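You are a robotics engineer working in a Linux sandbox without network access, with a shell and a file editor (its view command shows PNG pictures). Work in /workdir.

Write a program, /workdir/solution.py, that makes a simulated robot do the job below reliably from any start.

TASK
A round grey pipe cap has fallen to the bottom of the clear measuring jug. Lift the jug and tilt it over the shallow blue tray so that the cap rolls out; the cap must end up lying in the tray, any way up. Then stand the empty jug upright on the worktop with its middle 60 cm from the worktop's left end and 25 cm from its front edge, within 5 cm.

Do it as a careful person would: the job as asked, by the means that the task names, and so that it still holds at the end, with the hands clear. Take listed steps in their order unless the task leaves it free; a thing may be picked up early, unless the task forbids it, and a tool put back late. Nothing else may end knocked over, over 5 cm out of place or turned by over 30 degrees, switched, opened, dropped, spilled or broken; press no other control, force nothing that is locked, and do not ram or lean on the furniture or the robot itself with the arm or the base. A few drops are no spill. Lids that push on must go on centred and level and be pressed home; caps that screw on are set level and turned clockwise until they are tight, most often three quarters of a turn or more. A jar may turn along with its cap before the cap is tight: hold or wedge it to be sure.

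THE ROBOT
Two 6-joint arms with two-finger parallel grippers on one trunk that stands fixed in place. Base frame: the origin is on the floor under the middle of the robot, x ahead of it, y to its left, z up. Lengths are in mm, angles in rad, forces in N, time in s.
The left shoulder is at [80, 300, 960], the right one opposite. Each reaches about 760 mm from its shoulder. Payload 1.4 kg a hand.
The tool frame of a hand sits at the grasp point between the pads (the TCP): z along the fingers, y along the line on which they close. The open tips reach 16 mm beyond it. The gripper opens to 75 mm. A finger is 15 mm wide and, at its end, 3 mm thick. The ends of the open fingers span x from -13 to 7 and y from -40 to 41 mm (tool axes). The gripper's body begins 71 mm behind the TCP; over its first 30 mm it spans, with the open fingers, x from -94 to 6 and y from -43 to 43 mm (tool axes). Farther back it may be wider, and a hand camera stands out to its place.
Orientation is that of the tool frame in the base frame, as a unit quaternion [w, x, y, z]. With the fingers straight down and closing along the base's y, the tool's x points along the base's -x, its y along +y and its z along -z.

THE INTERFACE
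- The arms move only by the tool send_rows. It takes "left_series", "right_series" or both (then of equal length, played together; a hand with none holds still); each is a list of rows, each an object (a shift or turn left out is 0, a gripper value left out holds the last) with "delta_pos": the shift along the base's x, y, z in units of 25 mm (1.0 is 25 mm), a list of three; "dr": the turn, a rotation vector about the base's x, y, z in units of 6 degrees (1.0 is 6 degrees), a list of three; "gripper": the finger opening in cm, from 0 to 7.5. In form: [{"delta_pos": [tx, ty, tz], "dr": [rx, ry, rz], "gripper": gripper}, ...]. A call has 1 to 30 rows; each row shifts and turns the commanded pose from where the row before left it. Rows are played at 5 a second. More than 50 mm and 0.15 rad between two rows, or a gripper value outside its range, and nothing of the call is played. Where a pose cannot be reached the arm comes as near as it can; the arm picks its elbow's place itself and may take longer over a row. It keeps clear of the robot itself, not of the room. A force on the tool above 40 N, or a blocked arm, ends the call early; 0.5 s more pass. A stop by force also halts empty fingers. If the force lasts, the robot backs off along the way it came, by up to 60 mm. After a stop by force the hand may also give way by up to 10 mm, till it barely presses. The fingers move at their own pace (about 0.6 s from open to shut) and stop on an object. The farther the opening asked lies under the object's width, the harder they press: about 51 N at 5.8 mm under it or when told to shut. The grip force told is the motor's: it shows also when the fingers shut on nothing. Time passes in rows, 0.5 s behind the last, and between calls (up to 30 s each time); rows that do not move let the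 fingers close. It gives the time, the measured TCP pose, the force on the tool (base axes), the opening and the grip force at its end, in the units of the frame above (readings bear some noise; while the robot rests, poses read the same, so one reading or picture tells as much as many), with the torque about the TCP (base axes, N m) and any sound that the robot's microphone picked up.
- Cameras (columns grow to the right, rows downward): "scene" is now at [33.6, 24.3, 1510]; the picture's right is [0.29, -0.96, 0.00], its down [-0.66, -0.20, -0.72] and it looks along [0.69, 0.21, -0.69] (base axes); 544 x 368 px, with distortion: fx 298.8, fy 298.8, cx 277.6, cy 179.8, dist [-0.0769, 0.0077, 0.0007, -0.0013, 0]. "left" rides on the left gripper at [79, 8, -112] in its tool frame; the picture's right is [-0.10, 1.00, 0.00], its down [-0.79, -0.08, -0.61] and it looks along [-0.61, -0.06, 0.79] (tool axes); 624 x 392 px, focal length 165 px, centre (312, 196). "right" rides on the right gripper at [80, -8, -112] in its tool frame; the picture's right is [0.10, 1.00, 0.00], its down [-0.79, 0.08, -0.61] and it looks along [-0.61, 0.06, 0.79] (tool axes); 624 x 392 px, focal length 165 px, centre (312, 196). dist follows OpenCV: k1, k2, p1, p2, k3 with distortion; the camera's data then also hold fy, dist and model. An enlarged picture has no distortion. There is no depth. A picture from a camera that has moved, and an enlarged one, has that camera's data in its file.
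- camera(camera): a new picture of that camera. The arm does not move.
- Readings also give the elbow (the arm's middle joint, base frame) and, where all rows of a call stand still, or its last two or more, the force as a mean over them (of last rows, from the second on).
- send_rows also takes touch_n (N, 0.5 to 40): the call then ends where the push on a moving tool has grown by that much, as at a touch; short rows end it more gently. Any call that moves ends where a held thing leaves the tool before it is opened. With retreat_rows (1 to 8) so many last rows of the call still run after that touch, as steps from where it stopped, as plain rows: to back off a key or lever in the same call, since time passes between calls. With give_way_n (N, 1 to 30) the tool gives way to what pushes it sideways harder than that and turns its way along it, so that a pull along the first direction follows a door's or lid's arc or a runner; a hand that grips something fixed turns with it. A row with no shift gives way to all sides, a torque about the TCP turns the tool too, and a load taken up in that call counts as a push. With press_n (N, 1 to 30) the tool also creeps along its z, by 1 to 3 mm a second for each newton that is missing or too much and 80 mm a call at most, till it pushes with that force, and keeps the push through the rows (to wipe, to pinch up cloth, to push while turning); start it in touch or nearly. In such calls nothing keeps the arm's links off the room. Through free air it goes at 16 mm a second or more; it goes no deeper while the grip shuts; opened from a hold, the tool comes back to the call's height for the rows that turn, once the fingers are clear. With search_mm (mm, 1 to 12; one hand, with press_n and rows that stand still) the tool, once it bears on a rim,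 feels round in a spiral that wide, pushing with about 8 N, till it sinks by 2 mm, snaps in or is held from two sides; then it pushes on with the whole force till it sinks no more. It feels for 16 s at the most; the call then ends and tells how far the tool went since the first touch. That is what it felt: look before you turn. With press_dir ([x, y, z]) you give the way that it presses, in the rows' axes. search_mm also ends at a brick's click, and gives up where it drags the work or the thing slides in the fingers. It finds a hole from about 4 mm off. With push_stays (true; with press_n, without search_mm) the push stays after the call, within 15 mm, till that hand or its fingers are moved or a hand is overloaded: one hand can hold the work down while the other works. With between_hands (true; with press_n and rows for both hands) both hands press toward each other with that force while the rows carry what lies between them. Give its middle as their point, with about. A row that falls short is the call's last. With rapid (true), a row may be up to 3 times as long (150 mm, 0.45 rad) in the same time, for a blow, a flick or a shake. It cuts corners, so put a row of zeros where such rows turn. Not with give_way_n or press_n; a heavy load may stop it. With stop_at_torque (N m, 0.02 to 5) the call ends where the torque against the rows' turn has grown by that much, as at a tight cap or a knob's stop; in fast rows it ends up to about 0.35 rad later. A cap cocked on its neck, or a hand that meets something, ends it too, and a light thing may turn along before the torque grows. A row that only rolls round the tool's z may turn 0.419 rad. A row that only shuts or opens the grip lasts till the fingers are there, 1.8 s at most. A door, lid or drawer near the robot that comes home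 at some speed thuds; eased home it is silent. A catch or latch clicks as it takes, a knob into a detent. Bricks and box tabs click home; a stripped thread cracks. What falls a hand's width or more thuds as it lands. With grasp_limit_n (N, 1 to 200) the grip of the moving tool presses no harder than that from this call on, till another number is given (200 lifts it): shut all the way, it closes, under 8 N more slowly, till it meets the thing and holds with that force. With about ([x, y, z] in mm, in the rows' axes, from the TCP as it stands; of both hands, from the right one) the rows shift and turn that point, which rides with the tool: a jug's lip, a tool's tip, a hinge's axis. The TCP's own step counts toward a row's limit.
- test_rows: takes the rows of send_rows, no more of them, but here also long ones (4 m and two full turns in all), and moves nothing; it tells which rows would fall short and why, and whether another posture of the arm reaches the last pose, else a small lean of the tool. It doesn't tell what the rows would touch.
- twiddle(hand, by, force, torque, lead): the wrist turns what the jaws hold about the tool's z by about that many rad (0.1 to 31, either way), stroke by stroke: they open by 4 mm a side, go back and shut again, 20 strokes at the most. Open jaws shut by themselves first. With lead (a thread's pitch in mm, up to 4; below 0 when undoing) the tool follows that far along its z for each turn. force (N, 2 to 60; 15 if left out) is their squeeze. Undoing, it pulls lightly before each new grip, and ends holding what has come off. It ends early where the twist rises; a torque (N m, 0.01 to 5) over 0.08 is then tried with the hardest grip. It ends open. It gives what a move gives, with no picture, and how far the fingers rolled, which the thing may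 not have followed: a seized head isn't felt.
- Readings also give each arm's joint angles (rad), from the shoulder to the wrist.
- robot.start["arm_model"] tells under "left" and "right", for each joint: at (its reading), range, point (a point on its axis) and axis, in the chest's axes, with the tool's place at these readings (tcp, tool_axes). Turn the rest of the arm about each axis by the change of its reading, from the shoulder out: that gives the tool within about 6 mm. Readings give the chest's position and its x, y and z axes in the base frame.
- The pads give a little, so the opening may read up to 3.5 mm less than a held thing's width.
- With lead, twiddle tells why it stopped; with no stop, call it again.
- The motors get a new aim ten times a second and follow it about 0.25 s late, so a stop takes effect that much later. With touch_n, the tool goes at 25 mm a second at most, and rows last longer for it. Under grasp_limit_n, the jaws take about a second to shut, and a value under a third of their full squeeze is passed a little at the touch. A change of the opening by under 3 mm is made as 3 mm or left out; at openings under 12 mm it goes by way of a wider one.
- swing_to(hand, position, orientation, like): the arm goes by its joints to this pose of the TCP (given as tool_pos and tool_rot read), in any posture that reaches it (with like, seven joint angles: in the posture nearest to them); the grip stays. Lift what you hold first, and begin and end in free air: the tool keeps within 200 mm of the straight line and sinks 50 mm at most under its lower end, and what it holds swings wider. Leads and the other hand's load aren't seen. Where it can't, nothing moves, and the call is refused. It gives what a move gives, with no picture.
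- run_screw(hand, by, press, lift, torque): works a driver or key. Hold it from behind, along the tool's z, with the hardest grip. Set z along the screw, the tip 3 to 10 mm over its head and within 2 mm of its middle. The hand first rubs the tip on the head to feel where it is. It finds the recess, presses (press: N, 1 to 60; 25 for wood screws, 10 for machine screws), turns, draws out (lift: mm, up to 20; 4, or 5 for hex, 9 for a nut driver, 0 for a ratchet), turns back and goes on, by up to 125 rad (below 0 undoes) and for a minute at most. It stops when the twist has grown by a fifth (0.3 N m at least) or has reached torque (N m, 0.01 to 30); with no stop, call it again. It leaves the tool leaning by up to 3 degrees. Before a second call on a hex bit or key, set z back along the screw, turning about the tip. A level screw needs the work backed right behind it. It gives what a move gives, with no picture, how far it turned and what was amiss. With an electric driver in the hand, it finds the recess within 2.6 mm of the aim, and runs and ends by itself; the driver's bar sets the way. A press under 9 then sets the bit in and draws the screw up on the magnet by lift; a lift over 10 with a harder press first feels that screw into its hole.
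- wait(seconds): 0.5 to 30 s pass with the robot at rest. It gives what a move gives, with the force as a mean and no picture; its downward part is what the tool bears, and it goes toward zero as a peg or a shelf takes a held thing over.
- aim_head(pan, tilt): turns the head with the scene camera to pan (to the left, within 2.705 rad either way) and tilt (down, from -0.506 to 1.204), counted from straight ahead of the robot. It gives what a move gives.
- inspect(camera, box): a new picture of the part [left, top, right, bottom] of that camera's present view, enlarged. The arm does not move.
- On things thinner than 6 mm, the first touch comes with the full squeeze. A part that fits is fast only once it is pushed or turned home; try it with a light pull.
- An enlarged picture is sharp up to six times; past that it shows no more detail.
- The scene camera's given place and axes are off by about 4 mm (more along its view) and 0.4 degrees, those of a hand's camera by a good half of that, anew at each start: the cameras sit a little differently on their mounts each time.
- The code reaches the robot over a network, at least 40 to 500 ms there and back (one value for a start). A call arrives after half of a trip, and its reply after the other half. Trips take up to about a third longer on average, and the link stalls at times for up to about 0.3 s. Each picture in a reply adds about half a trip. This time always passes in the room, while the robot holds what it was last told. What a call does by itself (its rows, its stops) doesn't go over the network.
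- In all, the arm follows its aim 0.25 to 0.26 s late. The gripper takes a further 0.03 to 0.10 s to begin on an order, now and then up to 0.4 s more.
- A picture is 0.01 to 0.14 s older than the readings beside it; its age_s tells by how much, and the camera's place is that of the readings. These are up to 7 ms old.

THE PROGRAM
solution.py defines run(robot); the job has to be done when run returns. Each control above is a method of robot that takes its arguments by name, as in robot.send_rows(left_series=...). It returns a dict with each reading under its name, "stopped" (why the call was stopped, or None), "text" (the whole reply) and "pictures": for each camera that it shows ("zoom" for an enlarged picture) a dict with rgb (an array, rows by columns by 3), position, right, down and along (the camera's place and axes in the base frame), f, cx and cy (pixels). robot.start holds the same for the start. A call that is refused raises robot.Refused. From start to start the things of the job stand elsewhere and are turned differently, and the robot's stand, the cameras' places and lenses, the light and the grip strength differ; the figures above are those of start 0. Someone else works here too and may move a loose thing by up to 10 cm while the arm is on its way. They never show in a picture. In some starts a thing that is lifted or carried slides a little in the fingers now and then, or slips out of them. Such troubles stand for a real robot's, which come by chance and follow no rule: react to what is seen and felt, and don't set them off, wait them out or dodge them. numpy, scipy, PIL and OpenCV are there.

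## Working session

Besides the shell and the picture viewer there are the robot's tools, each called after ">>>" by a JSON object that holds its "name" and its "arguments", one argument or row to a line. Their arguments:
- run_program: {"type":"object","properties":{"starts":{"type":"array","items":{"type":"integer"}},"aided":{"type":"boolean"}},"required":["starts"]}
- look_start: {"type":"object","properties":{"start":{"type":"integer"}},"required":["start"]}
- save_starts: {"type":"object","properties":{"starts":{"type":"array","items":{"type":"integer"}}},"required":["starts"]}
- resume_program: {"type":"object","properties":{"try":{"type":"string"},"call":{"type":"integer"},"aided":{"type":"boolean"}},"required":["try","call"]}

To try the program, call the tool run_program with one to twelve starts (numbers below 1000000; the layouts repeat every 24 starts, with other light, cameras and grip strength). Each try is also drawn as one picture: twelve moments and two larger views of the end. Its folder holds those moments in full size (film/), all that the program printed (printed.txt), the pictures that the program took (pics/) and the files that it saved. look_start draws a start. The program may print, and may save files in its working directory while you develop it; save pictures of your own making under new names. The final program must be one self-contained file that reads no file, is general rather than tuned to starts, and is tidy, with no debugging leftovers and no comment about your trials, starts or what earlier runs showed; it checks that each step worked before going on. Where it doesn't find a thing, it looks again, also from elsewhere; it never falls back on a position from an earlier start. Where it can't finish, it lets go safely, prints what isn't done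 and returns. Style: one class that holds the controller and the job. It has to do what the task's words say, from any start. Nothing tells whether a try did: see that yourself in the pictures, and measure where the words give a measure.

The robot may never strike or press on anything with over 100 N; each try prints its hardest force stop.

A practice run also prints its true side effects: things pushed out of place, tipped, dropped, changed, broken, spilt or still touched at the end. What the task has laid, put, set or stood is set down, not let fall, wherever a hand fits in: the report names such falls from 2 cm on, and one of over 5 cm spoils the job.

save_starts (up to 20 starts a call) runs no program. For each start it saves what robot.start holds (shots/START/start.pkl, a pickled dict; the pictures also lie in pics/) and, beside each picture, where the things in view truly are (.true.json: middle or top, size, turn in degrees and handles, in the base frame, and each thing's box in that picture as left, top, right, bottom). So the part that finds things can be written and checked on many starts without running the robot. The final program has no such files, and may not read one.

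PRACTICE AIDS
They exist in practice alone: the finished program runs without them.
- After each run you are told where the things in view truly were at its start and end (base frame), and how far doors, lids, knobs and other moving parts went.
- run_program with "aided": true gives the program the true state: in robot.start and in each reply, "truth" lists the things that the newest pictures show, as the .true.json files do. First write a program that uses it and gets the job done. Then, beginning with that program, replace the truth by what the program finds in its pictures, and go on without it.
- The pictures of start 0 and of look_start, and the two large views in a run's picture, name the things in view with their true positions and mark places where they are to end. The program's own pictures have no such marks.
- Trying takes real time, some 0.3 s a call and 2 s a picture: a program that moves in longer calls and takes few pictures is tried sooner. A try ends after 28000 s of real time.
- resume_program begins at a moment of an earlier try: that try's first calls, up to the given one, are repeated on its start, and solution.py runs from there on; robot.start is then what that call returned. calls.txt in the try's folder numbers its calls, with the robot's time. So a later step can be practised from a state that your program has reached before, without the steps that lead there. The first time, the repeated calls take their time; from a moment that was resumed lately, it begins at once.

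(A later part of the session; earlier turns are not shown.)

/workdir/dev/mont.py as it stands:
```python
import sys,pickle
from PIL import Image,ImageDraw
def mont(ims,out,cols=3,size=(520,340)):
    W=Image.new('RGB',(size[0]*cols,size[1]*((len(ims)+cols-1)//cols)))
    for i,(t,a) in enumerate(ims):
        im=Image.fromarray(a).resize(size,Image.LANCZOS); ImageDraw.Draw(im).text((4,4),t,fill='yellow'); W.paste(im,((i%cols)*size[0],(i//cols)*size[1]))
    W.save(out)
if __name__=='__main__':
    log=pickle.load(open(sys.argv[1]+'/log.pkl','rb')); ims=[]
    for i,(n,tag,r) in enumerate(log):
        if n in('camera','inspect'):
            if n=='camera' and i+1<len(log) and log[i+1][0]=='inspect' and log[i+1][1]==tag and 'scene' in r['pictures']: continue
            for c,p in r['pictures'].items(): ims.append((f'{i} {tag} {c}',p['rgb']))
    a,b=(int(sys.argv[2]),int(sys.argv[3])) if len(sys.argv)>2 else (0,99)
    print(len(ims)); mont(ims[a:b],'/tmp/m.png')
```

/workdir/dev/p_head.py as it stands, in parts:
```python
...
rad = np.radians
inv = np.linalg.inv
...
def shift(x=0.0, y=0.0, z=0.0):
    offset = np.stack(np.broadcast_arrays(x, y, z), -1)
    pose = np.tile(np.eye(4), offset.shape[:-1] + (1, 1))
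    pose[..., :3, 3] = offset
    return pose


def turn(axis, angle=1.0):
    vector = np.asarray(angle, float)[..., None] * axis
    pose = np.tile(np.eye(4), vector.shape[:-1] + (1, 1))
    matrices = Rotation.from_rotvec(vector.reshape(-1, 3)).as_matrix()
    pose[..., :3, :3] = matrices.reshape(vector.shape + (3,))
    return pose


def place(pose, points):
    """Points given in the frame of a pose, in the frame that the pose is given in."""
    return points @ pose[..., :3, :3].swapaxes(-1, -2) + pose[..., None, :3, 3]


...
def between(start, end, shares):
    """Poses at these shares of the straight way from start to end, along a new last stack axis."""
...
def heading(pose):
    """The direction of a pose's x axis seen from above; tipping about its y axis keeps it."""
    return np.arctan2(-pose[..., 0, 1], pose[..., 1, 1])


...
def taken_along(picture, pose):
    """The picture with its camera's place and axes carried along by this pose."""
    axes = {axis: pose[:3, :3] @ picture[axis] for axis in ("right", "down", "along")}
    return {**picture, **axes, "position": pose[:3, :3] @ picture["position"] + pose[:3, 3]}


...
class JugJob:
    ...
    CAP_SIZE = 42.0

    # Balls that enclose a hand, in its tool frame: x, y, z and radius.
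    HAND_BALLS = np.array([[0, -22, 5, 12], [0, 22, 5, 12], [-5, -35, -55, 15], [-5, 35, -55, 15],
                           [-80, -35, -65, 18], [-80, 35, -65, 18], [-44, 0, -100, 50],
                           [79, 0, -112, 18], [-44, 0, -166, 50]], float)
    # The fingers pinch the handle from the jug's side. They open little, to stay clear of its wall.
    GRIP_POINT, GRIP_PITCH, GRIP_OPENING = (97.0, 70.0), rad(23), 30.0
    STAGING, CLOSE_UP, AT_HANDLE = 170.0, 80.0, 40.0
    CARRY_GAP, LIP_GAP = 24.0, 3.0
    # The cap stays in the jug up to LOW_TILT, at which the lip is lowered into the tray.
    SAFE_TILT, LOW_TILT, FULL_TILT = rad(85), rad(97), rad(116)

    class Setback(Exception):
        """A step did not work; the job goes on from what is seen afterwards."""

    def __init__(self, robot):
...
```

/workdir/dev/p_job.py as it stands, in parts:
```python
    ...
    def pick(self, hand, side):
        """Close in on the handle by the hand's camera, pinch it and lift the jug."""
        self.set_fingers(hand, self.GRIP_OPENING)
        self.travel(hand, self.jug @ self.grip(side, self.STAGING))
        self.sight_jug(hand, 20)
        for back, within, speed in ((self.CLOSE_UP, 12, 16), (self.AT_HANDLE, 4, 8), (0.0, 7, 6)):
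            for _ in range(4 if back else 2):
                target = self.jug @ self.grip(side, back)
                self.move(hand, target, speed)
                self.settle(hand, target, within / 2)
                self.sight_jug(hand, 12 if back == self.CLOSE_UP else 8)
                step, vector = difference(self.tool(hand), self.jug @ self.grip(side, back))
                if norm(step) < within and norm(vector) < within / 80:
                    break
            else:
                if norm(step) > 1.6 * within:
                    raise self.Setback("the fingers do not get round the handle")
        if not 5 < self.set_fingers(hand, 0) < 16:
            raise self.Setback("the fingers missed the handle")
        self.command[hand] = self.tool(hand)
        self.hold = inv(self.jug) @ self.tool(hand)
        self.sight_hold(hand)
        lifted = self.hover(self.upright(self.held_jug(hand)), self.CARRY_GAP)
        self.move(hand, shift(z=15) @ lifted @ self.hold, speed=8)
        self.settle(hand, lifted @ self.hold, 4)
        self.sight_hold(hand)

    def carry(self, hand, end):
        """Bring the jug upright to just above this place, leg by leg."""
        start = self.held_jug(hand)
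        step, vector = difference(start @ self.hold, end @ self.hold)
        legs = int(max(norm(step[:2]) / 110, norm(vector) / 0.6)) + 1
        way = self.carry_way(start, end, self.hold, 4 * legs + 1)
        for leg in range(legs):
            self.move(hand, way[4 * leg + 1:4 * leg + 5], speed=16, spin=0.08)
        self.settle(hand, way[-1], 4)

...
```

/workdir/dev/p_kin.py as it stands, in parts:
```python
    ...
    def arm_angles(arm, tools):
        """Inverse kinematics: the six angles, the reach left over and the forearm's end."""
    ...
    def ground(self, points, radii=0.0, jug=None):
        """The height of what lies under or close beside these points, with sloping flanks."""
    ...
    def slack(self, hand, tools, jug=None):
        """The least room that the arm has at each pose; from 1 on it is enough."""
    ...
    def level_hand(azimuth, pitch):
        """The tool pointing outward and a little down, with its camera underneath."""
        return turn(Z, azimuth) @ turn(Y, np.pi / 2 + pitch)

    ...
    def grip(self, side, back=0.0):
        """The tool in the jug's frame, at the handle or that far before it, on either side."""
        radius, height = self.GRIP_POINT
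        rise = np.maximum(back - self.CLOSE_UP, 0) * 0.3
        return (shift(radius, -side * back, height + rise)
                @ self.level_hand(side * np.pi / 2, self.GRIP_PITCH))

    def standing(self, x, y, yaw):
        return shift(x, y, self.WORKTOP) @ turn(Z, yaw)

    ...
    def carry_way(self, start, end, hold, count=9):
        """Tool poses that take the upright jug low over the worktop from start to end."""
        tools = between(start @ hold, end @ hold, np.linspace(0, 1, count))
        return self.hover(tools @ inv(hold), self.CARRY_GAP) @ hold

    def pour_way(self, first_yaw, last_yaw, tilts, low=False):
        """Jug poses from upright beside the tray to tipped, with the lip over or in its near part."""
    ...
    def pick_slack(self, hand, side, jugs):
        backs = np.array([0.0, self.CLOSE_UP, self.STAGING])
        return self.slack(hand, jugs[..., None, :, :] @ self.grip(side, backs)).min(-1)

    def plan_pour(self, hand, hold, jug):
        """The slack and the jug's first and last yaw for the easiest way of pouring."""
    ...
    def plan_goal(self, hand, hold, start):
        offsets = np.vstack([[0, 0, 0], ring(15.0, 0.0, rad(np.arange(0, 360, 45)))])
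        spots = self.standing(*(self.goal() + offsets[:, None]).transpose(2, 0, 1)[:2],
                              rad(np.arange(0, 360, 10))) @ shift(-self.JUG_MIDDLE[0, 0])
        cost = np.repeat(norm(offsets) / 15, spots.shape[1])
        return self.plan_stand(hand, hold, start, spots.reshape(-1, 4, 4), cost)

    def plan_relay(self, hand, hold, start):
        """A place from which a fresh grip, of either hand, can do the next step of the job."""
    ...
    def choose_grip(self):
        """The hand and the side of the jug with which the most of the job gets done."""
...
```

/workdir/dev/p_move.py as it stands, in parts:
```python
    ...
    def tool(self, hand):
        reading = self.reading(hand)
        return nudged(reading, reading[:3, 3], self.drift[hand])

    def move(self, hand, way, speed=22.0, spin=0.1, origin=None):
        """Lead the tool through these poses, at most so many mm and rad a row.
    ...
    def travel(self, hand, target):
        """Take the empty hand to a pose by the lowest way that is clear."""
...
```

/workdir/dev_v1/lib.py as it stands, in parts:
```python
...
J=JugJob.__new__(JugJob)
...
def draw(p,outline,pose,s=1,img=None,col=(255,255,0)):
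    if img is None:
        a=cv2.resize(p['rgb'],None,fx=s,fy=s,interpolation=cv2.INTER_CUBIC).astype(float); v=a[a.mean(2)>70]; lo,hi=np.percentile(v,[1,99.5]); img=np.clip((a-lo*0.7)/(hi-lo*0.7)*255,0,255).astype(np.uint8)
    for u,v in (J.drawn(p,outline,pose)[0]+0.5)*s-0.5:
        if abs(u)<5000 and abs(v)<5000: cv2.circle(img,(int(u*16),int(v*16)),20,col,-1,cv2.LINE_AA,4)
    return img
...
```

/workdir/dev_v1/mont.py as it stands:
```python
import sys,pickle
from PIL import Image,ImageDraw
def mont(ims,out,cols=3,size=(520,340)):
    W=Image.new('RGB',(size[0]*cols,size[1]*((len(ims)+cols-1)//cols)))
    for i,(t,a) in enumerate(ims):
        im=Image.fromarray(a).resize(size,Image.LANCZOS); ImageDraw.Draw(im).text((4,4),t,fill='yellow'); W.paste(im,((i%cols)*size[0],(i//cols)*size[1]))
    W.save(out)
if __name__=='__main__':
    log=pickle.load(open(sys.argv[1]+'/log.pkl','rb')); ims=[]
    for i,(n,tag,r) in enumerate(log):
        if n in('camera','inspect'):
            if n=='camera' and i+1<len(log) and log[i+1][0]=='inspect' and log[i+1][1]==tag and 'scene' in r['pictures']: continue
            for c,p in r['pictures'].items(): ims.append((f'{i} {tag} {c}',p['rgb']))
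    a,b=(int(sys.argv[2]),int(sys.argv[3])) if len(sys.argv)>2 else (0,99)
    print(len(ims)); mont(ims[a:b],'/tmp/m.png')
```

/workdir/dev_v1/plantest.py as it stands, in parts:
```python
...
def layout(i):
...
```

```bash
cd /workdir; cat > /tmp/r.py <<'EOF'
exec(open('/workdir/dev/plantest.py').read().split("if __name__")[0])
np.set_printoptions(precision=1,suppress=True,linewidth=170)
j=layout(13)
print({h:np.degrees(j.arms[h]['limits']).round().tolist() for h in j.HANDS})
for dx,dy in ((0,0),(-8,-8)):
  jug=shift(dx,dy)@j.jug
  for pitch in (23,35,45):
    for skew in (-20,0,20):
        o=''
        for back in (0,80,130,170):
            t=jug@shift(97,0,70+max(back-80,0)*.3)@turn(Z,rad(skew))@shift(0,-back)@j.level_hand(np.pi/2,rad(pitch))
            a,r,_=j.arm_angles(j.arms['right'],t); o+=' | %.1f %s'%(j.slack('right',t[None])[0],np.degrees(a).round().astype(int).tolist() if back in(170,) else '')
        print(dx,pitch,skew,o)
EOF
python /tmp/r.py
```

```text
{'right': [[-148.0, 173.0], [-28.0, 178.0], [-12.0, 161.0], [-102.0, 74.0], [-88.0, 88.0], [-118.0, 118.0]], 'left': [[-173.0, 148.0], [-28.0, 178.0], [-12.0, 161.0], [-102.0, 74.0], [-88.0, 88.0], [-118.0, 118.0]]}
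0 23 -20  | 2.9  | 2.9  | 4.8  | 4.1 [56, 116, 122, -54, -63, 57]
0 23 0  | 2.9  | 2.9  | 3.5  | 1.0 [31, 150, 139, -38, -28, 13]
0 23 20  | 2.9  | 2.9  | 3.8  | 2.4 [-26, 144, 137, -39, 41, -22]
0 35 -20  | 6.4  | 6.4  | 7.2  | 5.7 [49, 114, 114, -62, -50, 56]
0 35 0  | 6.4  | 5.7  | 4.4  | 1.6 [25, 139, 128, -49, -20, 15]
0 35 20  | 6.4  | 5.9  | 5.4  | 3.0 [-18, 135, 127, -50, 30, -24]
0 45 -20  | 6.8  | 6.8  | 7.4  | 5.6 [42, 111, 108, -68, -39, 54]
0 45 0  | 6.8  | 6.8  | 5.4  | 3.0 [21, 130, 120, -57, -15, 15]
0 45 20  | 6.8  | 6.8  | 6.2  | 4.2 [-13, 127, 118, -59, 22, -24]
-8 23 -20  | 2.9  | 2.9  | 4.8  | 4.1 [56, 119, 123, -57, -63, 58]
-8 23 0  | 2.9  | 2.9  | 3.3  | -0.1 [29, 154, 139, -41, -26, 12]
-8 23 20  | 2.9  | 2.9  | 3.7  | 2.2 [-31, 144, 136, -42, 46, -26]
-8 35 -20  | 6.4  | 6.4  | 7.1  | 5.6 [49, 117, 116, -64, -50, 56]
-8 35 0  | 6.4  | 5.5  | 3.4  | 0.6 [23, 142, 129, -51, -19, 14]
-8 35 20  | 6.4  | 5.8  | 4.9  | 2.8 [-23, 136, 126, -53, 34, -28]
-8 45 -20  | 6.8  | 6.8  | 7.3  | 5.5 [42, 114, 110, -69, -39, 53]
-8 45 0  | 6.8  | 6.8  | 4.4  | 2.1 [19, 133, 121, -59, -13, 14]
-8 45 20  | 6.8  | 6.8  | 5.8  | 4.0 [-16, 128, 119, -61, 25, -27]
```

```bash
cd /workdir; cat > /tmp/r2.py <<'EOF'
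exec(open('/workdir/dev/plantest.py').read().split("if __name__")[0])
rng=np.random.default_rng(0); C={'start':[], 'moved':[], 'drop':[]}
def ps(j,jugs,pitch,skew,backs):
    best=np.full(len(jugs),-9.)
    for h in j.HANDS:
        for side in (1,-1):
            G=np.array([shift(97,0,70+max(b-80,0)*.3)@turn(Z,rad(skew*side))@shift(0,-side*b)@j.level_hand(side*np.pi/2,rad(pitch)) for b in backs])
            best=np.maximum(best,j.slack(h,jugs[:,None]@G).min(-1))
    return best
V={'now':[(23,0,(0,80,170))],'short':[(23,0,(0,80,125))],'steep':[(40,0,(0,80,125))],'skew':[(23,20,(0,80,125)),(23,-20,(0,80,125))],'both':[(40,20,(0,80,125)),(40,-20,(0,80,125))]}
R={k:[] for k in C}
for i in range(24):
    j=layout(i); picks=[];ways=[]; j0=j.jug
    for k in range(4):
        hand,side=j.choose_grip(); hold=j.grip(side); start=j.jug; picks.append(start)
        if not j.poured:
            s,a,b=j.plan_pour(hand,hold,start)
            if s>=1: j.poured=True; e=j.pour_way(a,b,np.zeros(1))[0]; ways.append((start,e)); start=e
        s=0
        if j.poured: s,spot=j.plan_goal(hand,hold,start)
        if s>=1: ways.append((start,spot)); break
        s,spot=j.plan_relay(hand,hold,start); ways.append((start,spot)); j.jug=spot
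    j.poured=False
    def jit(p,r,y):
        a=rng.uniform(0,6.28); return j.standing(*(p[:2,3]+r*np.array([np.cos(a),np.sin(a)])),heading(p)+rad(y))
    S={'start':[jit(j0,rng.uniform(0,20),rng.normal()*2) for _ in range(40)],
       'moved':[jit(picks[rng.integers(len(picks))],rng.uniform(50,105),rng.normal()*2) for _ in range(60)],
       'drop':[jit(between(*ways[rng.integers(len(ways))],[rng.uniform()])[0],rng.uniform(0,30),rng.normal()*20) for _ in range(60)]}
    for k,v in S.items():
        v=np.array(v); ok=(j.ground(place(v,j.JUG_HULL[:12])).max(-1)<915)&(v[:,0,3]>j.corner[0,3]+45); v=v[ok]
        R[k].append(np.array([np.max([ps(j,v,*o) for o in opts],0) for opts in V.values()]).T)
for k,v in R.items():
    v=np.vstack(v); c=np.maximum.accumulate(v,1); print(k,len(v),dict(zip(V,(c<0.5).mean(0).round(3))),'skew w/o steep',(v[:,[0,1,3]].max(1)<0.5).mean().round(3))
EOF
python /tmp/r2.py
```

```text
start 935 {'now': np.float64(0.009), 'short': np.float64(0.0), 'steep': np.float64(0.0), 'skew': np.float64(0.0), 'both': np.float64(0.0)} skew w/o steep 0.0
moved 1150 {'now': np.float64(0.039), 'short': np.float64(0.003), 'steep': np.float64(0.003), 'skew': np.float64(0.003), 'both': np.float64(0.003)} skew w/o steep 0.003
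drop 1350 {'now': np.float64(0.016), 'short': np.float64(0.016), 'steep': np.float64(0.011), 'skew': np.float64(0.001), 'both': np.float64(0.001)} skew w/o steep 0.001
```

```bash
cd /workdir; python - <<'EOF'
def rep(a,b):
    global s
    assert s.count(a)==1,(s.count(a),a); s=s.replace(a,b)
p='dev/p_job.py'; s=open(p).read()
rep('''        self.travel(hand, self.jug @ self.grip(side, self.STAGING))
''','''        stages = self.jug @ self.grip(side, np.array([self.STAGING, self.NEAR_STAGING]))
        self.travel(hand, stages[np.minimum(self.slack(hand, stages), 1).argmax()])
''')
rep('''        way = self.carry_way(start, end, self.hold, 4 * legs + 1)
''','''        way = self.carry_way(start, end, self.hold, 4 * legs + 1)
        if way[0, 2, 3] - self.tool(hand)[2, 3] > 10:
            self.move(hand, way[0], speed=8)
''')
open(p,'w').write(s)
p='dev/p_kin.py'; s=open(p).read()
rep("backs = np.array([0.0, self.CLOSE_UP, self.STAGING])","backs = np.array([0.0, self.CLOSE_UP, self.NEAR_STAGING])")
open(p,'w').write(s)
p='dev/p_head.py'; s=open(p).read()
rep("STAGING, CLOSE_UP, AT_HANDLE = 170.0, 80.0, 40.0","STAGING, NEAR_STAGING, CLOSE_UP, AT_HANDLE = 170.0, 125.0, 80.0, 40.0")
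open(p,'w').write(s)
EOF
./mk.sh dbg.py; python dev/plantest.py | cut -c1-230
```

```text
927 ../solution.py
0 0.4s l+1 pick 1.4 pour 1.0 90>110 goal 1.2 yaw -150 off 0
1 0.6s l+1 pick 2.9 pour 2.5 90>140 relay 2.5 [580.  80.] -100 | r+1 pick 2.9 goal 2.9 yaw -100 off 0
2 0.2s r+1 pick 2.9 pour 1.7 90>180 goal 2.9 yaw -90 off 0
3 0.3s l+1 pick 2.0 pour 1.7 100>130 goal 1.4 yaw -150 off 0
4 1.0s r+1 pick 2.9 relay 2.9 [ 500. -120.] -120 | l+1 pick 2.5 pour 2.1 80>130 goal 1.4 yaw -150 off 0
5 0.2s r+1 pick 2.9 pour 2.0 130>190 goal 1.7 yaw -60 off 0
6 0.3s l+1 pick 2.9 pour 2.5 90>150 goal 1.4 yaw -150 off 0
7 0.4s l+1 pick 2.9 pour 2.5 90>150 goal 1.4 yaw -150 off 0
8 0.6s l+1 pick 2.9 pour 2.2 70>150 relay 2.6 [620.  80.] -100 | r+1 pick 2.3 goal 2.0 yaw -100 off 0
9 0.2s r+1 pick 2.9 pour 1.7 80>180 goal 2.9 yaw -100 off 0
10 1.2s r+1 pick 2.9 relay 2.9 [ 500. -120.] -120 | l+1 pick 2.4 pour 2.1 70>130 relay 2.5 [580. -40.] -120 | r+1 pick 2.9 goal 2.9 yaw -120 off 0
11 0.3s l+1 pick 2.9 pour 1.9 100>130 goal 2.2 yaw -140 off 0
12 1.1s r+1 pick 2.9 relay 2.1 [510. -40.] -100 | l+1 pick 2.5 pour 2.0 90>130 relay 2.1 [510.  40.] -100 | r+1 pick 2.9 goal 2.9 yaw -100 off 0
13 0.2s r+1 pick 2.9 pour 1.9 80>190 goal 2.9 yaw -100 off 0
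14 1.1s r+1 pick 2.9 relay 2.0 [560. -80.] -120 | l+1 pick 2.4 pour 2.0 80>130 relay 2.1 [560.   0.] -100 | r+1 pick 2.9 goal 2.1 yaw -110 off 0
15 0.5s l+1 pick 2.9 pour 2.2 80>140 relay 2.3 [580.  40.] -100 | r+1 pick 2.9 goal 2.9 yaw -100 off 0
16 0.2s r+1 pick 2.9 pour 2.0 100>180 goal 2.9 yaw -80 off 0
17 0.2s r+1 pick 2.9 pour 2.1 100>190 goal 2.9 yaw -80 off 0
18 0.3s r+1 pick 2.9 pour 1.2 90>180 goal 2.9 yaw -90 off 0
19 0.3s l+1 pick 2.0 pour 1.7 100>140 goal 1.4 yaw -150 off 0
20 1.1s r+1 pick 2.9 relay 2.0 [560. -80.] -120 | l+1 pick 2.4 pour 2.0 90>130 relay 1.7 [600.  40.] -100 | r+1 pick 2.9 goal 2.1 yaw -110 off 0
21 1.3s r+1 pick 2.9 relay 2.9 [540.   0.] -100 | l+1 pick 2.9 pour 1.9 90>130 relay 2.9 [540.  80.] -100 | r+1 pick 2.9 goal 2.9 yaw -100 off 0
22 0.5s l+1 pick 2.3 pour 2.0 90>140 relay 2.1 [580.  80.] -100 | r+1 pick 2.9 goal 2.9 yaw -100 off 0
23 1.3s r+1 pick 2.9 relay 2.9 [550.   0.] -100 | l+1 pick 2.8 pour 2.2 90>140 relay 2.8 [590.  80.] -100 | r+1 pick 2.9 goal 2.8 yaw -100 off 0
```

>>> {"name": "run_program", "arguments": {
  "starts": [109,112,113,114,115,116,117,118,119,120,121,122],
  "aided": true
}}

```text
start 109: the program ran to its end; ended at 112 s after 83 calls; force stops 0; side effects: none; picture: runs/014_start109/film.png
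truly, at the start (base frame, mm): measuring jug middle [455.0, -165.0, 978.0], turned -90.0 degrees; blue parts tray middle [547.0, 120.0, 916.0], turned -49.0 degrees; long worktop top [640.0, -350.0, 906.0], turned -90.0 degrees; pipe end cap middle [455.0, -150.0, 926.0], turned -90.0 degrees; parts tray top [547.0, 120.0, 910.0], turned -49.0 degrees; microfibre cloth middle [588.0, -561.0, 922.0], its own corners [[632.0, -489.0, 909.0], [670.0, -584.0, 913.0], [606.0, -681.0, 922.0], [578.0, -515.0, 931.0]], 43% lying open; far left unit top drawer middle [616.0, 91.0, 759.0], slid to 0.0 (shut 0.0, open 420.0); inner left unit top drawer middle [607.0, -585.0, 759.0], slid to 0.0 (shut 0.0, open 420.0)
truly, at the end (base frame, mm): measuring jug middle [611.0, -212.0, 978.0], turned -102.0 degrees; blue parts tray middle [546.0, 120.0, 916.0], turned -49.0 degrees; long worktop top [640.0, -350.0, 906.0], turned -90.0 degrees; pipe end cap middle [494.0, 137.0, 926.0], turned 135.0 degrees; parts tray top [546.0, 120.0, 910.0], turned -49.0 degrees; microfibre cloth middle [588.0, -561.0, 922.0], its own corners [[632.0, -489.0, 909.0], [670.0, -584.0, 913.0], [606.0, -681.0, 922.0], [578.0, -515.0, 931.0]], 43% lying open
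truly, parts that move: far left unit top drawer slides from 0 (shut) to 420 (open) mm: 0 at the start, 0 to 0 on the way, 0 at the end; inner left unit top drawer slides from 0 (shut) to 420 (open) mm: 0 at the start, 0 to 0 on the way, 0 at the end
GRIP ('right', 1) | The cap is in the tray and the jug at its place.

start 112: the program ran to its end; ended at 108 s after 76 calls; force stops 0; side effects: none; picture: runs/014_start112/film.png
truly, at the start (base frame, mm): measuring jug middle [530.0, -158.0, 978.0], turned -90.0 degrees; blue parts tray middle [571.0, 74.0, 916.0], turned -96.0 degrees; long worktop top [640.0, -300.0, 906.0], turned -90.0 degrees; pipe end cap middle [530.0, -143.0, 926.0], turned -90.0 degrees; parts tray top [571.0, 74.0, 910.0], turned -96.0 degrees; microfibre cloth middle [588.0, -511.0, 922.0], its own corners [[632.0, -439.0, 909.0], [670.0, -534.0, 913.0], [606.0, -631.0, 922.0], [578.0, -465.0, 931.0]], 43% lying open; far left unit top drawer middle [616.0, 141.0, 759.0], slid to 0.0 (shut 0.0, open 420.0); inner left unit top drawer middle [607.0, -535.0, 759.0], slid to 0.0 (shut 0.0, open 420.0)
truly, at the end (base frame, mm): measuring jug middle [628.0, -152.0, 978.0], turned -79.0 degrees; blue parts tray middle [577.0, 75.0, 916.0], turned -95.0 degrees; long worktop top [640.0, -300.0, 906.0], turned -90.0 degrees; pipe end cap middle [544.0, 102.0, 926.0], turned 169.0 degrees; parts tray top [577.0, 75.0, 910.0], turned -95.0 degrees; microfibre cloth middle [588.0, -511.0, 922.0], its own corners [[632.0, -439.0, 909.0], [670.0, -534.0, 913.0], [606.0, -631.0, 922.0], [578.0, -465.0, 931.0]], 43% lying open; inner left unit top drawer middle [607.0, -535.0, 759.0], slid to 0.0 (shut 0.0, open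 420.0); far left unit top drawer middle [616.0, 141.0, 759.0], slid to 0.0 (shut 0.0, open 420.0)
truly, parts that move: far left unit top drawer slides from 0 (shut) to 420 (open) mm: 0 at the start, 0 to 0 on the way, 0 at the end; inner left unit top drawer slides from 0 (shut) to 420 (open) mm: 0 at the start, 0 to 0 on the way, 0 at the end
GRIP ('right', 1) | The cap is in the tray and the jug at its place.

start 113: the program ran to its end; ended at 123 s after 83 calls; force stops 0; side effects: none; picture: runs/014_start113/film.png
truly, at the start (base frame, mm): measuring jug middle [530.0, -107.0, 978.0], turned -90.0 degrees; blue parts tray middle [486.0, 140.0, 916.0], turned 22.0 degrees; long worktop top [640.0, -250.0, 906.0], turned -90.0 degrees; pipe end cap middle [530.0, -92.0, 926.0], turned -90.0 degrees; parts tray top [486.0, 140.0, 910.0], turned 22.0 degrees; microfibre cloth middle [588.0, -461.0, 922.0], its own corners [[632.0, -389.0, 909.0], [670.0, -484.0, 913.0], [606.0, -581.0, 922.0], [578.0, -415.0, 931.0]], 43% lying open; far left unit top drawer middle [616.0, 191.0, 759.0], slid to 0.0 (shut 0.0, open 420.0); inner left unit top drawer middle [607.0, -485.0, 759.0], slid to 0.0 (shut 0.0, open 420.0)
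truly, at the end (base frame, mm): measuring jug middle [623.0, -110.0, 978.0], turned -73.0 degrees; blue parts tray middle [486.0, 140.0, 916.0], turned 22.0 degrees; long worktop top [640.0, -250.0, 906.0], turned -90.0 degrees; pipe end cap middle [492.0, 162.0, 926.0], turned -128.0 degrees; parts tray top [486.0, 140.0, 910.0], turned 22.0 degrees; microfibre cloth middle [588.0, -461.0, 922.0], its own corners [[632.0, -389.0, 909.0], [670.0, -484.0, 913.0], [606.0, -581.0, 922.0], [578.0, -415.0, 931.0]], 43% lying open; inner left unit top drawer middle [607.0, -485.0, 759.0], slid to 0.0 (shut 0.0, open 420.0); far left unit top drawer middle [616.0, 191.0, 759.0], slid to 0.0 (shut 0.0, open 420.0)
truly, parts that move: far left unit top drawer slides from 0 (shut) to 420 (open) mm: 0 at the start, 0 to 0 on the way, 0 at the end; inner left unit top drawer slides from 0 (shut) to 420 (open) mm: 0 at the start, 0 to 0 on the way, 0 at the end
GRIP ('right', 1) | The cap is in the tray and the jug at its place.

start 114: the program ran to its end; ended at 103 s after 79 calls; force stops 0; side effects: none; picture: runs/014_start114/film.png
truly, at the start (base frame, mm): measuring jug middle [530.0, -53.0, 978.0], turned -90.0 degrees; blue parts tray middle [499.0, 185.0, 916.0], turned 3.0 degrees; long worktop top [640.0, -200.0, 906.0], turned -90.0 degrees; pipe end cap middle [530.0, -38.0, 926.0], turned -90.0 degrees; parts tray top [499.0, 185.0, 910.0], turned 3.0 degrees; microfibre cloth middle [588.0, -411.0, 922.0], its own corners [[632.0, -339.0, 909.0], [670.0, -434.0, 913.0], [606.0, -531.0, 922.0], [578.0, -365.0, 931.0]], 43% lying open; far left unit top drawer middle [616.0, 241.0, 759.0], slid to 0.0 (shut 0.0, open 420.0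); inner left unit top drawer middle [607.0, -435.0, 759.0], slid to 0.0 (shut 0.0, open 420.0); far left unit second drawer middle [615.0, 241.0, 565.0], slid to 0.0 (shut 0.0, open 420.0)
truly, at the end (base frame, mm): measuring jug middle [625.0, -54.0, 978.0], turned -91.0 degrees; blue parts tray middle [502.0, 186.0, 916.0], turned 5.0 degrees; long worktop top [640.0, -200.0, 906.0], turned -90.0 degrees; pipe end cap middle [470.0, 214.0, 926.0], turned 145.0 degrees; parts tray top [502.0, 186.0, 910.0], turned 5.0 degrees; microfibre cloth middle [588.0, -411.0, 922.0], its own corners [[632.0, -339.0, 909.0], [670.0, -434.0, 913.0], [606.0, -531.0, 922.0], [578.0, -365.0, 931.0]], 43% lying open; far left unit top drawer middle [616.0, 241.0, 759.0], slid to 0.0 (shut 0.0, open 420.0); inner left unit top drawer middle [607.0, -435.0, 759.0], slid to 0.0 (shut 0.0, open 420.0)
truly, parts that move: far left unit top drawer slides from 0 (shut) to 420 (open) mm: 0 at the start, 0 to 0 on the way, 0 at the end; inner left unit top drawer slides from 0 (shut) to 420 (open) mm: 0 at the start, 0 to 0 on the way, 0 at the end; far left unit second drawer slides from 0 (shut) to 420 (open) mm: 0 at the start, 0 to 0 on the way, 0 at the end
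GRIP ('right', 1) | The cap is in the tray and the jug at its place.

start 115: the program ran to its end; ended at 103 s after 81 calls; force stops 0; side effects: none; picture: runs/014_start115/film.png
truly, at the start (base frame, mm): measuring jug middle [432.0, -65.0, 978.0], turned -90.0 degrees; blue parts tray middle [509.0, 286.0, 916.0], turned -134.0 degrees; long worktop top [640.0, -250.0, 906.0], turned -90.0 degrees; pipe end cap middle [432.0, -50.0, 926.0], turned -90.0 degrees; parts tray top [509.0, 286.0, 910.0], turned -134.0 degrees; microfibre cloth middle [588.0, -461.0, 922.0], its own corners [[632.0, -389.0, 909.0], [670.0, -484.0, 913.0], [606.0, -581.0, 922.0], [578.0, -415.0, 931.0]], 43% lying open; far left unit top drawer middle [616.0, 191.0, 759.0], slid to 0.0 (shut 0.0, open 420.0); inner left unit top drawer middle [607.0, -485.0, 759.0], slid to 0.0 (shut 0.0, open 420.0)
truly, at the end (base frame, mm): measuring jug middle [620.0, -92.0, 978.0], turned -145.0 degrees; blue parts tray middle [509.0, 286.0, 916.0], turned -134.0 degrees; long worktop top [640.0, -250.0, 906.0], turned -90.0 degrees; pipe end cap middle [479.0, 306.0, 926.0], turned 138.0 degrees; parts tray top [509.0, 286.0, 910.0], turned -134.0 degrees; microfibre cloth middle [588.0, -461.0, 922.0], its own corners [[632.0, -389.0, 909.0], [670.0, -484.0, 913.0], [606.0, -581.0, 922.0], [578.0, -415.0, 931.0]], 43% lying open; inner left unit top drawer middle [607.0, -485.0, 759.0], slid to 0.0 (shut 0.0, open 420.0); far left unit top drawer middle [616.0, 191.0, 759.0], slid to 0.0 (shut 0.0, open 420.0)
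truly, parts that move: far left unit top drawer slides from 0 (shut) to 420 (open) mm: 0 at the start, 0 to 0 on the way, 0 at the end; inner left unit top drawer slides from 0 (shut) to 420 (open) mm: 0 at the start, 0 to 0 on the way, 0 at the end
GRIP ('left', 1) | The cap is in the tray and the jug at its place.

start 116: the program ran to its end; ended at 200 s after 164 calls; force stops 0; side effects: none; picture: runs/014_start116/film.png
truly, at the start (base frame, mm): measuring jug middle [561.0, -165.0, 978.0], turned -90.0 degrees; blue parts tray middle [555.0, 203.0, 916.0], turned -141.0 degrees; long worktop top [740.0, -350.0, 906.0], turned -90.0 degrees; pipe end cap middle [561.0, -150.0, 926.0], turned -90.0 degrees; parts tray top [555.0, 203.0, 910.0], turned -141.0 degrees; microfibre cloth middle [688.0, -561.0, 922.0], its own corners [[732.0, -489.0, 909.0], [770.0, -584.0, 913.0], [706.0, -681.0, 922.0], [678.0, -515.0, 931.0]], 43% lying open; far left unit top drawer middle [716.0, 91.0, 759.0], slid to 0.0 (shut 0.0, open 420.0); inner left unit top drawer middle [707.0, -585.0, 759.0], slid to 0.0 (shut 0.0, open 420.0)
truly, at the end (base frame, mm): measuring jug middle [724.0, -204.0, 978.0], turned -105.0 degrees; blue parts tray middle [556.0, 202.0, 916.0], turned -141.0 degrees; long worktop top [740.0, -350.0, 906.0], turned -90.0 degrees; pipe end cap middle [586.0, 227.0, 926.0], turned 22.0 degrees; parts tray top [556.0, 202.0, 910.0], turned -141.0 degrees; microfibre cloth middle [688.0, -561.0, 922.0], its own corners [[732.0, -489.0, 909.0], [770.0, -584.0, 913.0], [706.0, -681.0, 922.0], [678.0, -515.0, 931.0]], 43% lying open
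truly, parts that move: far left unit top drawer slides from 0 (shut) to 420 (open) mm: 0 at the start, 0 to 0 on the way, 0 at the end; inner left unit top drawer slides from 0 (shut) to 420 (open) mm: 0 at the start, 0 to 0 on the way, 0 at the end
GRIP ('right', 1) | GRIP ('left', 1) | GRIP ('right', 1) | The cap is in the tray and the jug at its place.

start 117: the program ran to its end; ended at 130 s after 80 calls; force stops 0; side effects: none; picture: runs/014_start117/film.png
truly, at the start (base frame, mm): measuring jug middle [530.0, -40.0, 978.0], turned -90.0 degrees; blue parts tray middle [489.0, 242.0, 916.0], turned 115.0 degrees; long worktop top [640.0, -350.0, 906.0], turned -90.0 degrees; pipe end cap middle [530.0, -25.0, 926.0], turned -90.0 degrees; parts tray top [489.0, 242.0, 910.0], turned 115.0 degrees; microfibre cloth middle [588.0, -561.0, 922.0], its own corners [[632.0, -489.0, 909.0], [670.0, -584.0, 913.0], [606.0, -681.0, 922.0], [578.0, -515.0, 931.0]], 43% lying open; far left unit top drawer middle [616.0, 91.0, 759.0], slid to 0.0 (shut 0.0, open 420.0); inner left unit top drawer middle [607.0, -585.0, 759.0], slid to 0.0 (shut 0.0, open 420.0)
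truly, at the end (base frame, mm): measuring jug middle [629.0, -203.0, 978.0], turned -64.0 degrees; blue parts tray middle [489.0, 242.0, 916.0], turned 115.0 degrees; long worktop top [640.0, -350.0, 906.0], turned -90.0 degrees; pipe end cap middle [452.0, 276.0, 931.0], turned -97.0 degrees; parts tray top [489.0, 242.0, 910.0], turned 115.0 degrees; microfibre cloth middle [588.0, -561.0, 922.0], its own corners [[632.0, -489.0, 909.0], [670.0, -584.0, 913.0], [606.0, -681.0, 922.0], [578.0, -515.0, 931.0]], 43% lying open; far left unit top drawer middle [616.0, 91.0, 759.0], slid to 0.0 (shut 0.0, open 420.0)
truly, parts that move: far left unit top drawer slides from 0 (shut) to 420 (open) mm: 0 at the start, 0 to 0 on the way, 0 at the end; inner left unit top drawer slides from 0 (shut) to 420 (open) mm: 0 at the start, 0 to 0 on the way, 0 at the end; far left unit second drawer slides from 0 (shut) to 420 (open) mm: 0 at the start, 0 to 0 on the way, 0 at the end
GRIP ('right', 1) | The cap is in the tray and the jug at its place.

start 118: the program ran to its end; ended at 130 s after 105 calls; force stops 0; side effects: none; picture: runs/014_start118/film.png
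truly, at the start (base frame, mm): measuring jug middle [530.0, -4.0, 978.0], turned -90.0 degrees; blue parts tray middle [573.0, 230.0, 916.0], turned 21.0 degrees; long worktop top [640.0, -350.0, 906.0], turned -90.0 degrees; pipe end cap middle [530.0, 11.0, 926.0], turned -90.0 degrees; parts tray top [573.0, 230.0, 910.0], turned 21.0 degrees; microfibre cloth middle [588.0, -561.0, 922.0], its own corners [[632.0, -489.0, 909.0], [670.0, -584.0, 913.0], [606.0, -681.0, 922.0], [578.0, -515.0, 931.0]], 43% lying open; far left unit top drawer middle [616.0, 91.0, 759.0], slid to 0.0 (shut 0.0, open 420.0); inner left unit top drawer middle [607.0, -585.0, 759.0], slid to 0.0 (shut 0.0, open 420.0)
truly, at the end (base frame, mm): measuring jug middle [644.0, -197.0, 978.0], turned -62.0 degrees; blue parts tray middle [573.0, 232.0, 916.0], turned 21.0 degrees; long worktop top [640.0, -350.0, 906.0], turned -90.0 degrees; pipe end cap middle [556.0, 246.0, 926.0], turned 121.0 degrees; parts tray top [573.0, 232.0, 910.0], turned 21.0 degrees; microfibre cloth middle [588.0, -561.0, 922.0], its own corners [[632.0, -489.0, 909.0], [670.0, -584.0, 913.0], [606.0, -681.0, 922.0], [578.0, -515.0, 931.0]], 43% lying open
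truly, parts that move: far left unit top drawer slides from 0 (shut) to 420 (open) mm: 0 at the start, 0 to 0 on the way, 0 at the end; inner left unit top drawer slides from 0 (shut) to 420 (open) mm: 0 at the start, 0 to 0 on the way, 0 at the end; far left unit second drawer slides from 0 (shut) to 420 (open) mm: 0 at the start, 0 to 0 on the way, 0 at the end
GRIP ('left', 1) | GRIP ('right', 1) | Setback: the jug has left the fingers. | The cap is in the tray and the jug at its place.

start 119: the program ran to its end; ended at 208 s after 169 calls; force stops 0; side effects: none; picture: runs/014_start119/film.png
truly, at the start (base frame, mm): measuring jug middle [580.0, -5.0, 978.0], turned -90.0 degrees; blue parts tray middle [555.0, 266.0, 916.0], turned -134.0 degrees; long worktop top [690.0, -250.0, 906.0], turned -90.0 degrees; pipe end cap middle [580.0, 10.0, 926.0], turned -90.0 degrees; parts tray top [555.0, 266.0, 910.0], turned -134.0 degrees; microfibre cloth middle [638.0, -461.0, 922.0], its own corners [[682.0, -389.0, 909.0], [720.0, -484.0, 913.0], [656.0, -581.0, 922.0], [628.0, -415.0, 931.0]], 43% lying open; far left unit top drawer middle [666.0, 191.0, 759.0], slid to 0.0 (shut 0.0, open 420.0); inner left unit top drawer middle [657.0, -485.0, 759.0], slid to 0.0 (shut 0.0, open 420.0)
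truly, at the end (base frame, mm): measuring jug middle [681.0, -99.0, 978.0], turned -98.0 degrees; blue parts tray middle [551.0, 271.0, 916.0], turned -134.0 degrees; long worktop top [690.0, -250.0, 906.0], turned -90.0 degrees; pipe end cap middle [544.0, 276.0, 926.0], turned 90.0 degrees; parts tray top [551.0, 271.0, 910.0], turned -134.0 degrees; microfibre cloth middle [638.0, -461.0, 922.0], its own corners [[682.0, -389.0, 909.0], [720.0, -484.0, 913.0], [656.0, -581.0, 922.0], [628.0, -415.0, 931.0]], 43% lying open; inner left unit top drawer middle [657.0, -485.0, 759.0], slid to 0.0 (shut 0.0, open 420.0)
truly, parts that move: far left unit top drawer slides from 0 (shut) to 420 (open) mm: 0 at the start, 0 to 0 on the way, 0 at the end; inner left unit top drawer slides from 0 (shut) to 420 (open) mm: 0 at the start, 0 to 0 on the way, 0 at the end
GRIP ('right', 1) | GRIP ('left', 1) | GRIP ('right', 1) | The cap is in the tray and the jug at its place.

start 120: the program ran to its end; ended at 102 s after 75 calls; force stops 0; side effects: none; picture: runs/014_start120/film.png
truly, at the start (base frame, mm): measuring jug middle [530.0, -35.0, 978.0], turned -90.0 degrees; blue parts tray middle [548.0, 166.0, 916.0], turned 5.0 degrees; long worktop top [640.0, -250.0, 906.0], turned -90.0 degrees; pipe end cap middle [530.0, -20.0, 926.0], turned -90.0 degrees; parts tray top [548.0, 166.0, 910.0], turned 5.0 degrees; microfibre cloth middle [588.0, -461.0, 922.0], its own corners [[632.0, -389.0, 909.0], [670.0, -484.0, 913.0], [606.0, -581.0, 922.0], [578.0, -415.0, 931.0]], 43% lying open; far left unit top drawer middle [616.0, 191.0, 759.0], slid to 0.0 (shut 0.0, open 420.0); inner left unit top drawer middle [607.0, -485.0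, 759.0], slid to 0.0 (shut 0.0, open 420.0)
truly, at the end (base frame, mm): measuring jug middle [624.0, -93.0, 978.0], turned -136.0 degrees; blue parts tray middle [548.0, 166.0, 916.0], turned 5.0 degrees; long worktop top [640.0, -250.0, 906.0], turned -90.0 degrees; pipe end cap middle [534.0, 177.0, 926.0], turned 66.0 degrees; parts tray top [548.0, 166.0, 910.0], turned 5.0 degrees; microfibre cloth middle [588.0, -461.0, 922.0], its own corners [[632.0, -389.0, 909.0], [670.0, -484.0, 913.0], [606.0, -581.0, 922.0], [578.0, -415.0, 931.0]], 43% lying open; inner left unit top drawer middle [607.0, -485.0, 759.0], slid to 0.0 (shut 0.0, open 420.0); far left unit top drawer middle [616.0, 191.0, 759.0], slid to 0.0 (shut 0.0, open 420.0)
truly, parts that move: far left unit top drawer slides from 0 (shut) to 420 (open) mm: 0 at the start, 0 to 0 on the way, 0 at the end; inner left unit top drawer slides from 0 (shut) to 420 (open) mm: 0 at the start, 0 to 0 on the way, 0 at the end
GRIP ('left', 1) | The cap is in the tray and the jug at its place.

start 121: the program ran to its end; ended at 129 s after 109 calls; force stops 0; side effects: none; picture: runs/014_start121/film.png
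truly, at the start (base frame, mm): measuring jug middle [530.0, 21.0, 978.0], turned -90.0 degrees; blue parts tray middle [560.0, 232.0, 916.0], turned -157.0 degrees; long worktop top [640.0, -300.0, 906.0], turned -90.0 degrees; pipe end cap middle [530.0, 36.0, 926.0], turned -90.0 degrees; parts tray top [560.0, 232.0, 910.0], turned -157.0 degrees; microfibre cloth middle [588.0, -511.0, 922.0], its own corners [[632.0, -439.0, 909.0], [670.0, -534.0, 913.0], [606.0, -631.0, 922.0], [578.0, -465.0, 931.0]], 43% lying open; far left unit top drawer middle [616.0, 141.0, 759.0], slid to 0.0 (shut 0.0, open 420.0); inner left unit top drawer middle [607.0, -535.0, 759.0], slid to 0.0 (shut 0.0, open 420.0)
truly, at the end (base frame, mm): measuring jug middle [627.0, -163.0, 978.0], turned -96.0 degrees; blue parts tray middle [561.0, 231.0, 916.0], turned -157.0 degrees; long worktop top [640.0, -300.0, 906.0], turned -90.0 degrees; pipe end cap middle [522.0, 252.0, 926.0], turned 160.0 degrees; parts tray top [561.0, 231.0, 910.0], turned -157.0 degrees; microfibre cloth middle [588.0, -511.0, 922.0], its own corners [[632.0, -439.0, 909.0], [670.0, -534.0, 913.0], [606.0, -631.0, 922.0], [578.0, -465.0, 931.0]], 43% lying open; inner left unit top drawer middle [607.0, -535.0, 759.0], slid to 0.0 (shut 0.0, open 420.0); far left unit top drawer middle [616.0, 141.0, 759.0], slid to 0.0 (shut 0.0, open 420.0)
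truly, parts that move: far left unit top drawer slides from 0 (shut) to 420 (open) mm: 0 at the start, 0 to 0 on the way, 0 at the end; inner left unit top drawer slides from 0 (shut) to 420 (open) mm: 0 at the start, 0 to 0 on the way, 0 at the end; far left unit second drawer slides from 0 (shut) to 420 (open) mm: 0 at the start, 0 to 0 on the way, 0 at the end
GRIP ('left', 1) | GRIP ('right', 1) | The cap is in the tray and the jug at its place.

start 122: the program ran to its end; ended at 95 s after 80 calls; force stops 0; side effects: none; picture: runs/014_start122/film.png
truly, at the start (base frame, mm): measuring jug middle [530.0, -122.0, 978.0], turned -90.0 degrees; blue parts tray middle [533.0, 137.0, 916.0], turned 40.0 degrees; long worktop top [640.0, -250.0, 906.0], turned -90.0 degrees; pipe end cap middle [530.0, -107.0, 926.0], turned -90.0 degrees; parts tray top [533.0, 137.0, 910.0], turned 40.0 degrees; microfibre cloth middle [588.0, -461.0, 922.0], its own corners [[632.0, -389.0, 909.0], [670.0, -484.0, 913.0], [606.0, -581.0, 922.0], [578.0, -415.0, 931.0]], 43% lying open; far left unit top drawer middle [616.0, 191.0, 759.0], slid to 0.0 (shut 0.0, open 420.0); inner left unit top drawer middle [607.0, -485.0, 759.0], slid to 0.0 (shut 0.0, open 420.0)
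truly, at the end (base frame, mm): measuring jug middle [624.0, -109.0, 978.0], turned -82.0 degrees; blue parts tray middle [533.0, 137.0, 916.0], turned 40.0 degrees; long worktop top [640.0, -250.0, 906.0], turned -90.0 degrees; pipe end cap middle [479.0, 107.0, 931.0], turned 110.0 degrees; parts tray top [533.0, 137.0, 910.0], turned 40.0 degrees; microfibre cloth middle [588.0, -461.0, 922.0], its own corners [[632.0, -389.0, 909.0], [670.0, -484.0, 913.0], [606.0, -581.0, 922.0], [578.0, -415.0, 931.0]], 43% lying open; far left unit top drawer middle [616.0, 191.0, 759.0], slid to 0.0 (shut 0.0, open 420.0); inner left unit top drawer middle [607.0, -485.0, 759.0], slid to 0.0 (shut 0.0, open 420.0)
truly, parts that move: far left unit top drawer slides from 0 (shut) to 420 (open) mm: 0 at the start, 0 to 0 on the way, 0 at the end; inner left unit top drawer slides from 0 (shut) to 420 (open) mm: 0 at the start, 0 to 0 on the way, 0 at the end
GRIP ('right', 1) | The cap is in the tray and the jug at its place.
```

```bash
cd /workdir; tail -16 runs/014_start118/log.txt | cut -c1-190; python dev/events.py '014*' | cut -c1-200
```

```text
GRIP ('right', 1)
101 sight 0.41 [ 114.7 -159.9   88.7   21.6   -4.4   -1.8] drift -8 [-2.2 -0.8]  | J 586,27,978/-98/0 C 556,246,926/121/180 T 573,232,916/21/0
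103 sight 0.34 [101.9 -80.1  75.9  23.7  -1.2  -1.3] drift -3 [-2.9  0.5]  | J 586,27,978/-98/0 C 556,246,926/121/180 T 573,232,916/21/0
106 sight 0.32 [ 98.4 -41.4  70.7  22.8   1.2   0.2] drift -4 [-2.8  0. ]  | J 586,27,978/-98/0 C 556,246,926/121/180 T 573,232,916/21/0
108 sight 0.35 [97.   1.5 70.9 23.9  0.4  0.5] drift -4 [-2.5  0.7]  | J 586,27,978/-98/0 C 556,246,926/121/180 T 573,232,916/21/0
110 hold 0.32 [92.9 -0.8 71.5 23.7  1.2  1.3]  w 9.4 tilt 0 lip 146 err [ 3. -4.  0.] | J 586,26,979/-99/0 C 556,246,926/121/180 T 573,232,916/21/0
114 hold 0.30 [92.9 -3.1 70.4 23.4  1.5  2.2]  w 9.4 tilt 2 lip 164 err [ 3. -2.  2.] | J 587,25,998/-98/2 C 556,246,926/121/180 T 573,232,916/21/0
114 hold 0.31 [92.9 -3.3 70.8 23.2  1.7  1.9]  w 9.4 tilt 2 lip 164 err [ 3. -2.  2.] | J 587,25,998/-98/2 C 556,246,926/121/180 T 573,232,916/21/0
   spot [ 632.7 -195.7] -100
117   carry lead 28  w 9.4 tilt 1 lip 168 err [ 4. -3.  2.] | J 601,-52,1001/-99/1 C 556,246,926/121/180 T 573,232,916/21/0
118   carry lead 28  w 9.4 tilt 1 lip 171 err [ 4. -2.  1.] | J 612,-130,1003/-98/0 C 556,246,926/121/180 T 573,232,916/21/0
120 !! the jug has left the fingers ['stopped in row 5 (right hand): the held thing left the tool; the commanded pose is now the measured one']  | J 644,-197,978/-62/0 C 556,246,926/121/180 
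Setback: the jug has left the fingers.
124   withdraw lead -1  | J 644,-197,978/-62/0 C 556,246,926/121/180 T 573,232,916/21/0
127 survey jug [ 639.9 -191.8] -63 (0.43) tray [578.  223.1] 21 (0.99) goal [ 631.3 -203.5] grey 1940  | J 644,-197,978/-62/0 C 556,246,926/121/180 T 573,232,916/21/0
The cap is in the tray and the jug at its place.
014_start109 h0.24 s0.33 v0.50 T0.95 T0.88 T0.61 sh 0.134 0.009 p 2.0 lip 22 11 g [1860] slide@49[-2, -5, 2, -1, 3, -1]
014_start112 h0.26 s0.33 v0.50 T0.99 T0.99 T0.90 sh 0.140 0.001 p 2.4 lip 18 6 g [1836] 
014_start113 h0.25 s0.34 v0.48 T1.00 T1.00 T0.87 sh 0.126 0.003 p 2.0 lip 21 7 g [1636] 
014_start114 h0.26 s0.33 v0.45 T1.00 T1.00 T0.78 sh 0.161 0.015 p 1.6 lip 11 10 g [1732] 
014_start115 h0.24 s0.34 v0.49 T0.91 T0.26 T0.37 sh 0.235 -0.017 p 1.5 lip 12 9 g [1952] slide@34[1, -2, -5, 0, -1, 2] slide@34[-1, 2, 6, 0, 1, -2] slide@42[1, -3, -4, 1, 0, 1] slide@50[-1, 0, 5, -1, 
014_start116 h0.26 s0.35 v0.47 T1.00 T0.59 T0.46 T0.42 sh 0.198 -0.014 p 0.2 1.6 lip 21 7 g [1784] slide@88[0, -2, 3, -5, 0, 0]
014_start117 h0.22 s0.32 v0.42 T1.00 T1.00 T0.69 sh 0.157 -0.040 p 0.9 lip 15 6 g [2044] 
014_start118 h0.30 s0.32 v0.43 T0.70 T0.50 T0.44 sh 0.177 -0.038 p 1.6 lip 22 7 g [1940] Setback: the jug has left the fingers.
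014_start119 h0.25 s0.26 v0.47 T1.00 T0.49 T0.39 T0.46 sh 0.208 -0.005 p -1.4 1.8 lip 18 11 g [1908] 
014_start120 h0.26 s0.33 v0.39 T0.62 T0.52 T0.40 sh 0.193 -0.023 p 0.9 lip 17 5 g [1812] 
014_start121 h0.27 s0.34 v0.52 T0.62 T0.45 T0.41 sh 0.126 -0.068 p 2.0 lip 20 7 g [1952] slide@40[0, -3, 7, 1, 1, 0]
014_start122 h0.25 s0.35 v0.45 T0.98 T0.98 T0.80 sh 0.141 -0.000 p 1.9 lip 10 6 g [1884] 
```

```bash
cd /workdir; cat > /tmp/h2.py <<'EOF'
exec(open('/workdir/dev/lib.py').read())
A=[]
for run in glob.glob('/workdir/runs/01[0-4]*'):
    D=pickle.load(open(run+'/data.pkl','rb'))
    for d in D:
        if 'fit' in d and d['tag'] in('sight_jug','sight_hold'): A.append((d['score'],run[-12:],d))
ims=[]
for tag in ('sight_jug','sight_hold'):
    S=sorted([a for a in A if a[2]['tag']==tag and a[0]>0.205 and (tag=='sight_jug' or a[1][:3] in('013','014','012'))],key=lambda a:a[0]); print(tag,len(S),np.percentile([a[0] for a in S],[0,1,5,25,50]).round(3).tolist())
    for s,run,d in S[:3]:
        p=d['pic'] if tag=='sight_jug' else taken_along(d['pic'],inv(d['tools'][d['cam']]))
        ims.append(('%s %s %.2f t%.0f'%(run,tag,s,d['time']),draw(p,J.jug_outline,d['fit'],1)))
mont(ims,'/tmp/m.png',3,(520,330))
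EOF
python /tmp/h2.py
```

```text
sight_jug 346 [0.216, 0.29, 0.32, 0.346, 0.37]
sight_hold 263 [0.216, 0.239, 0.255, 0.278, 0.297]
```

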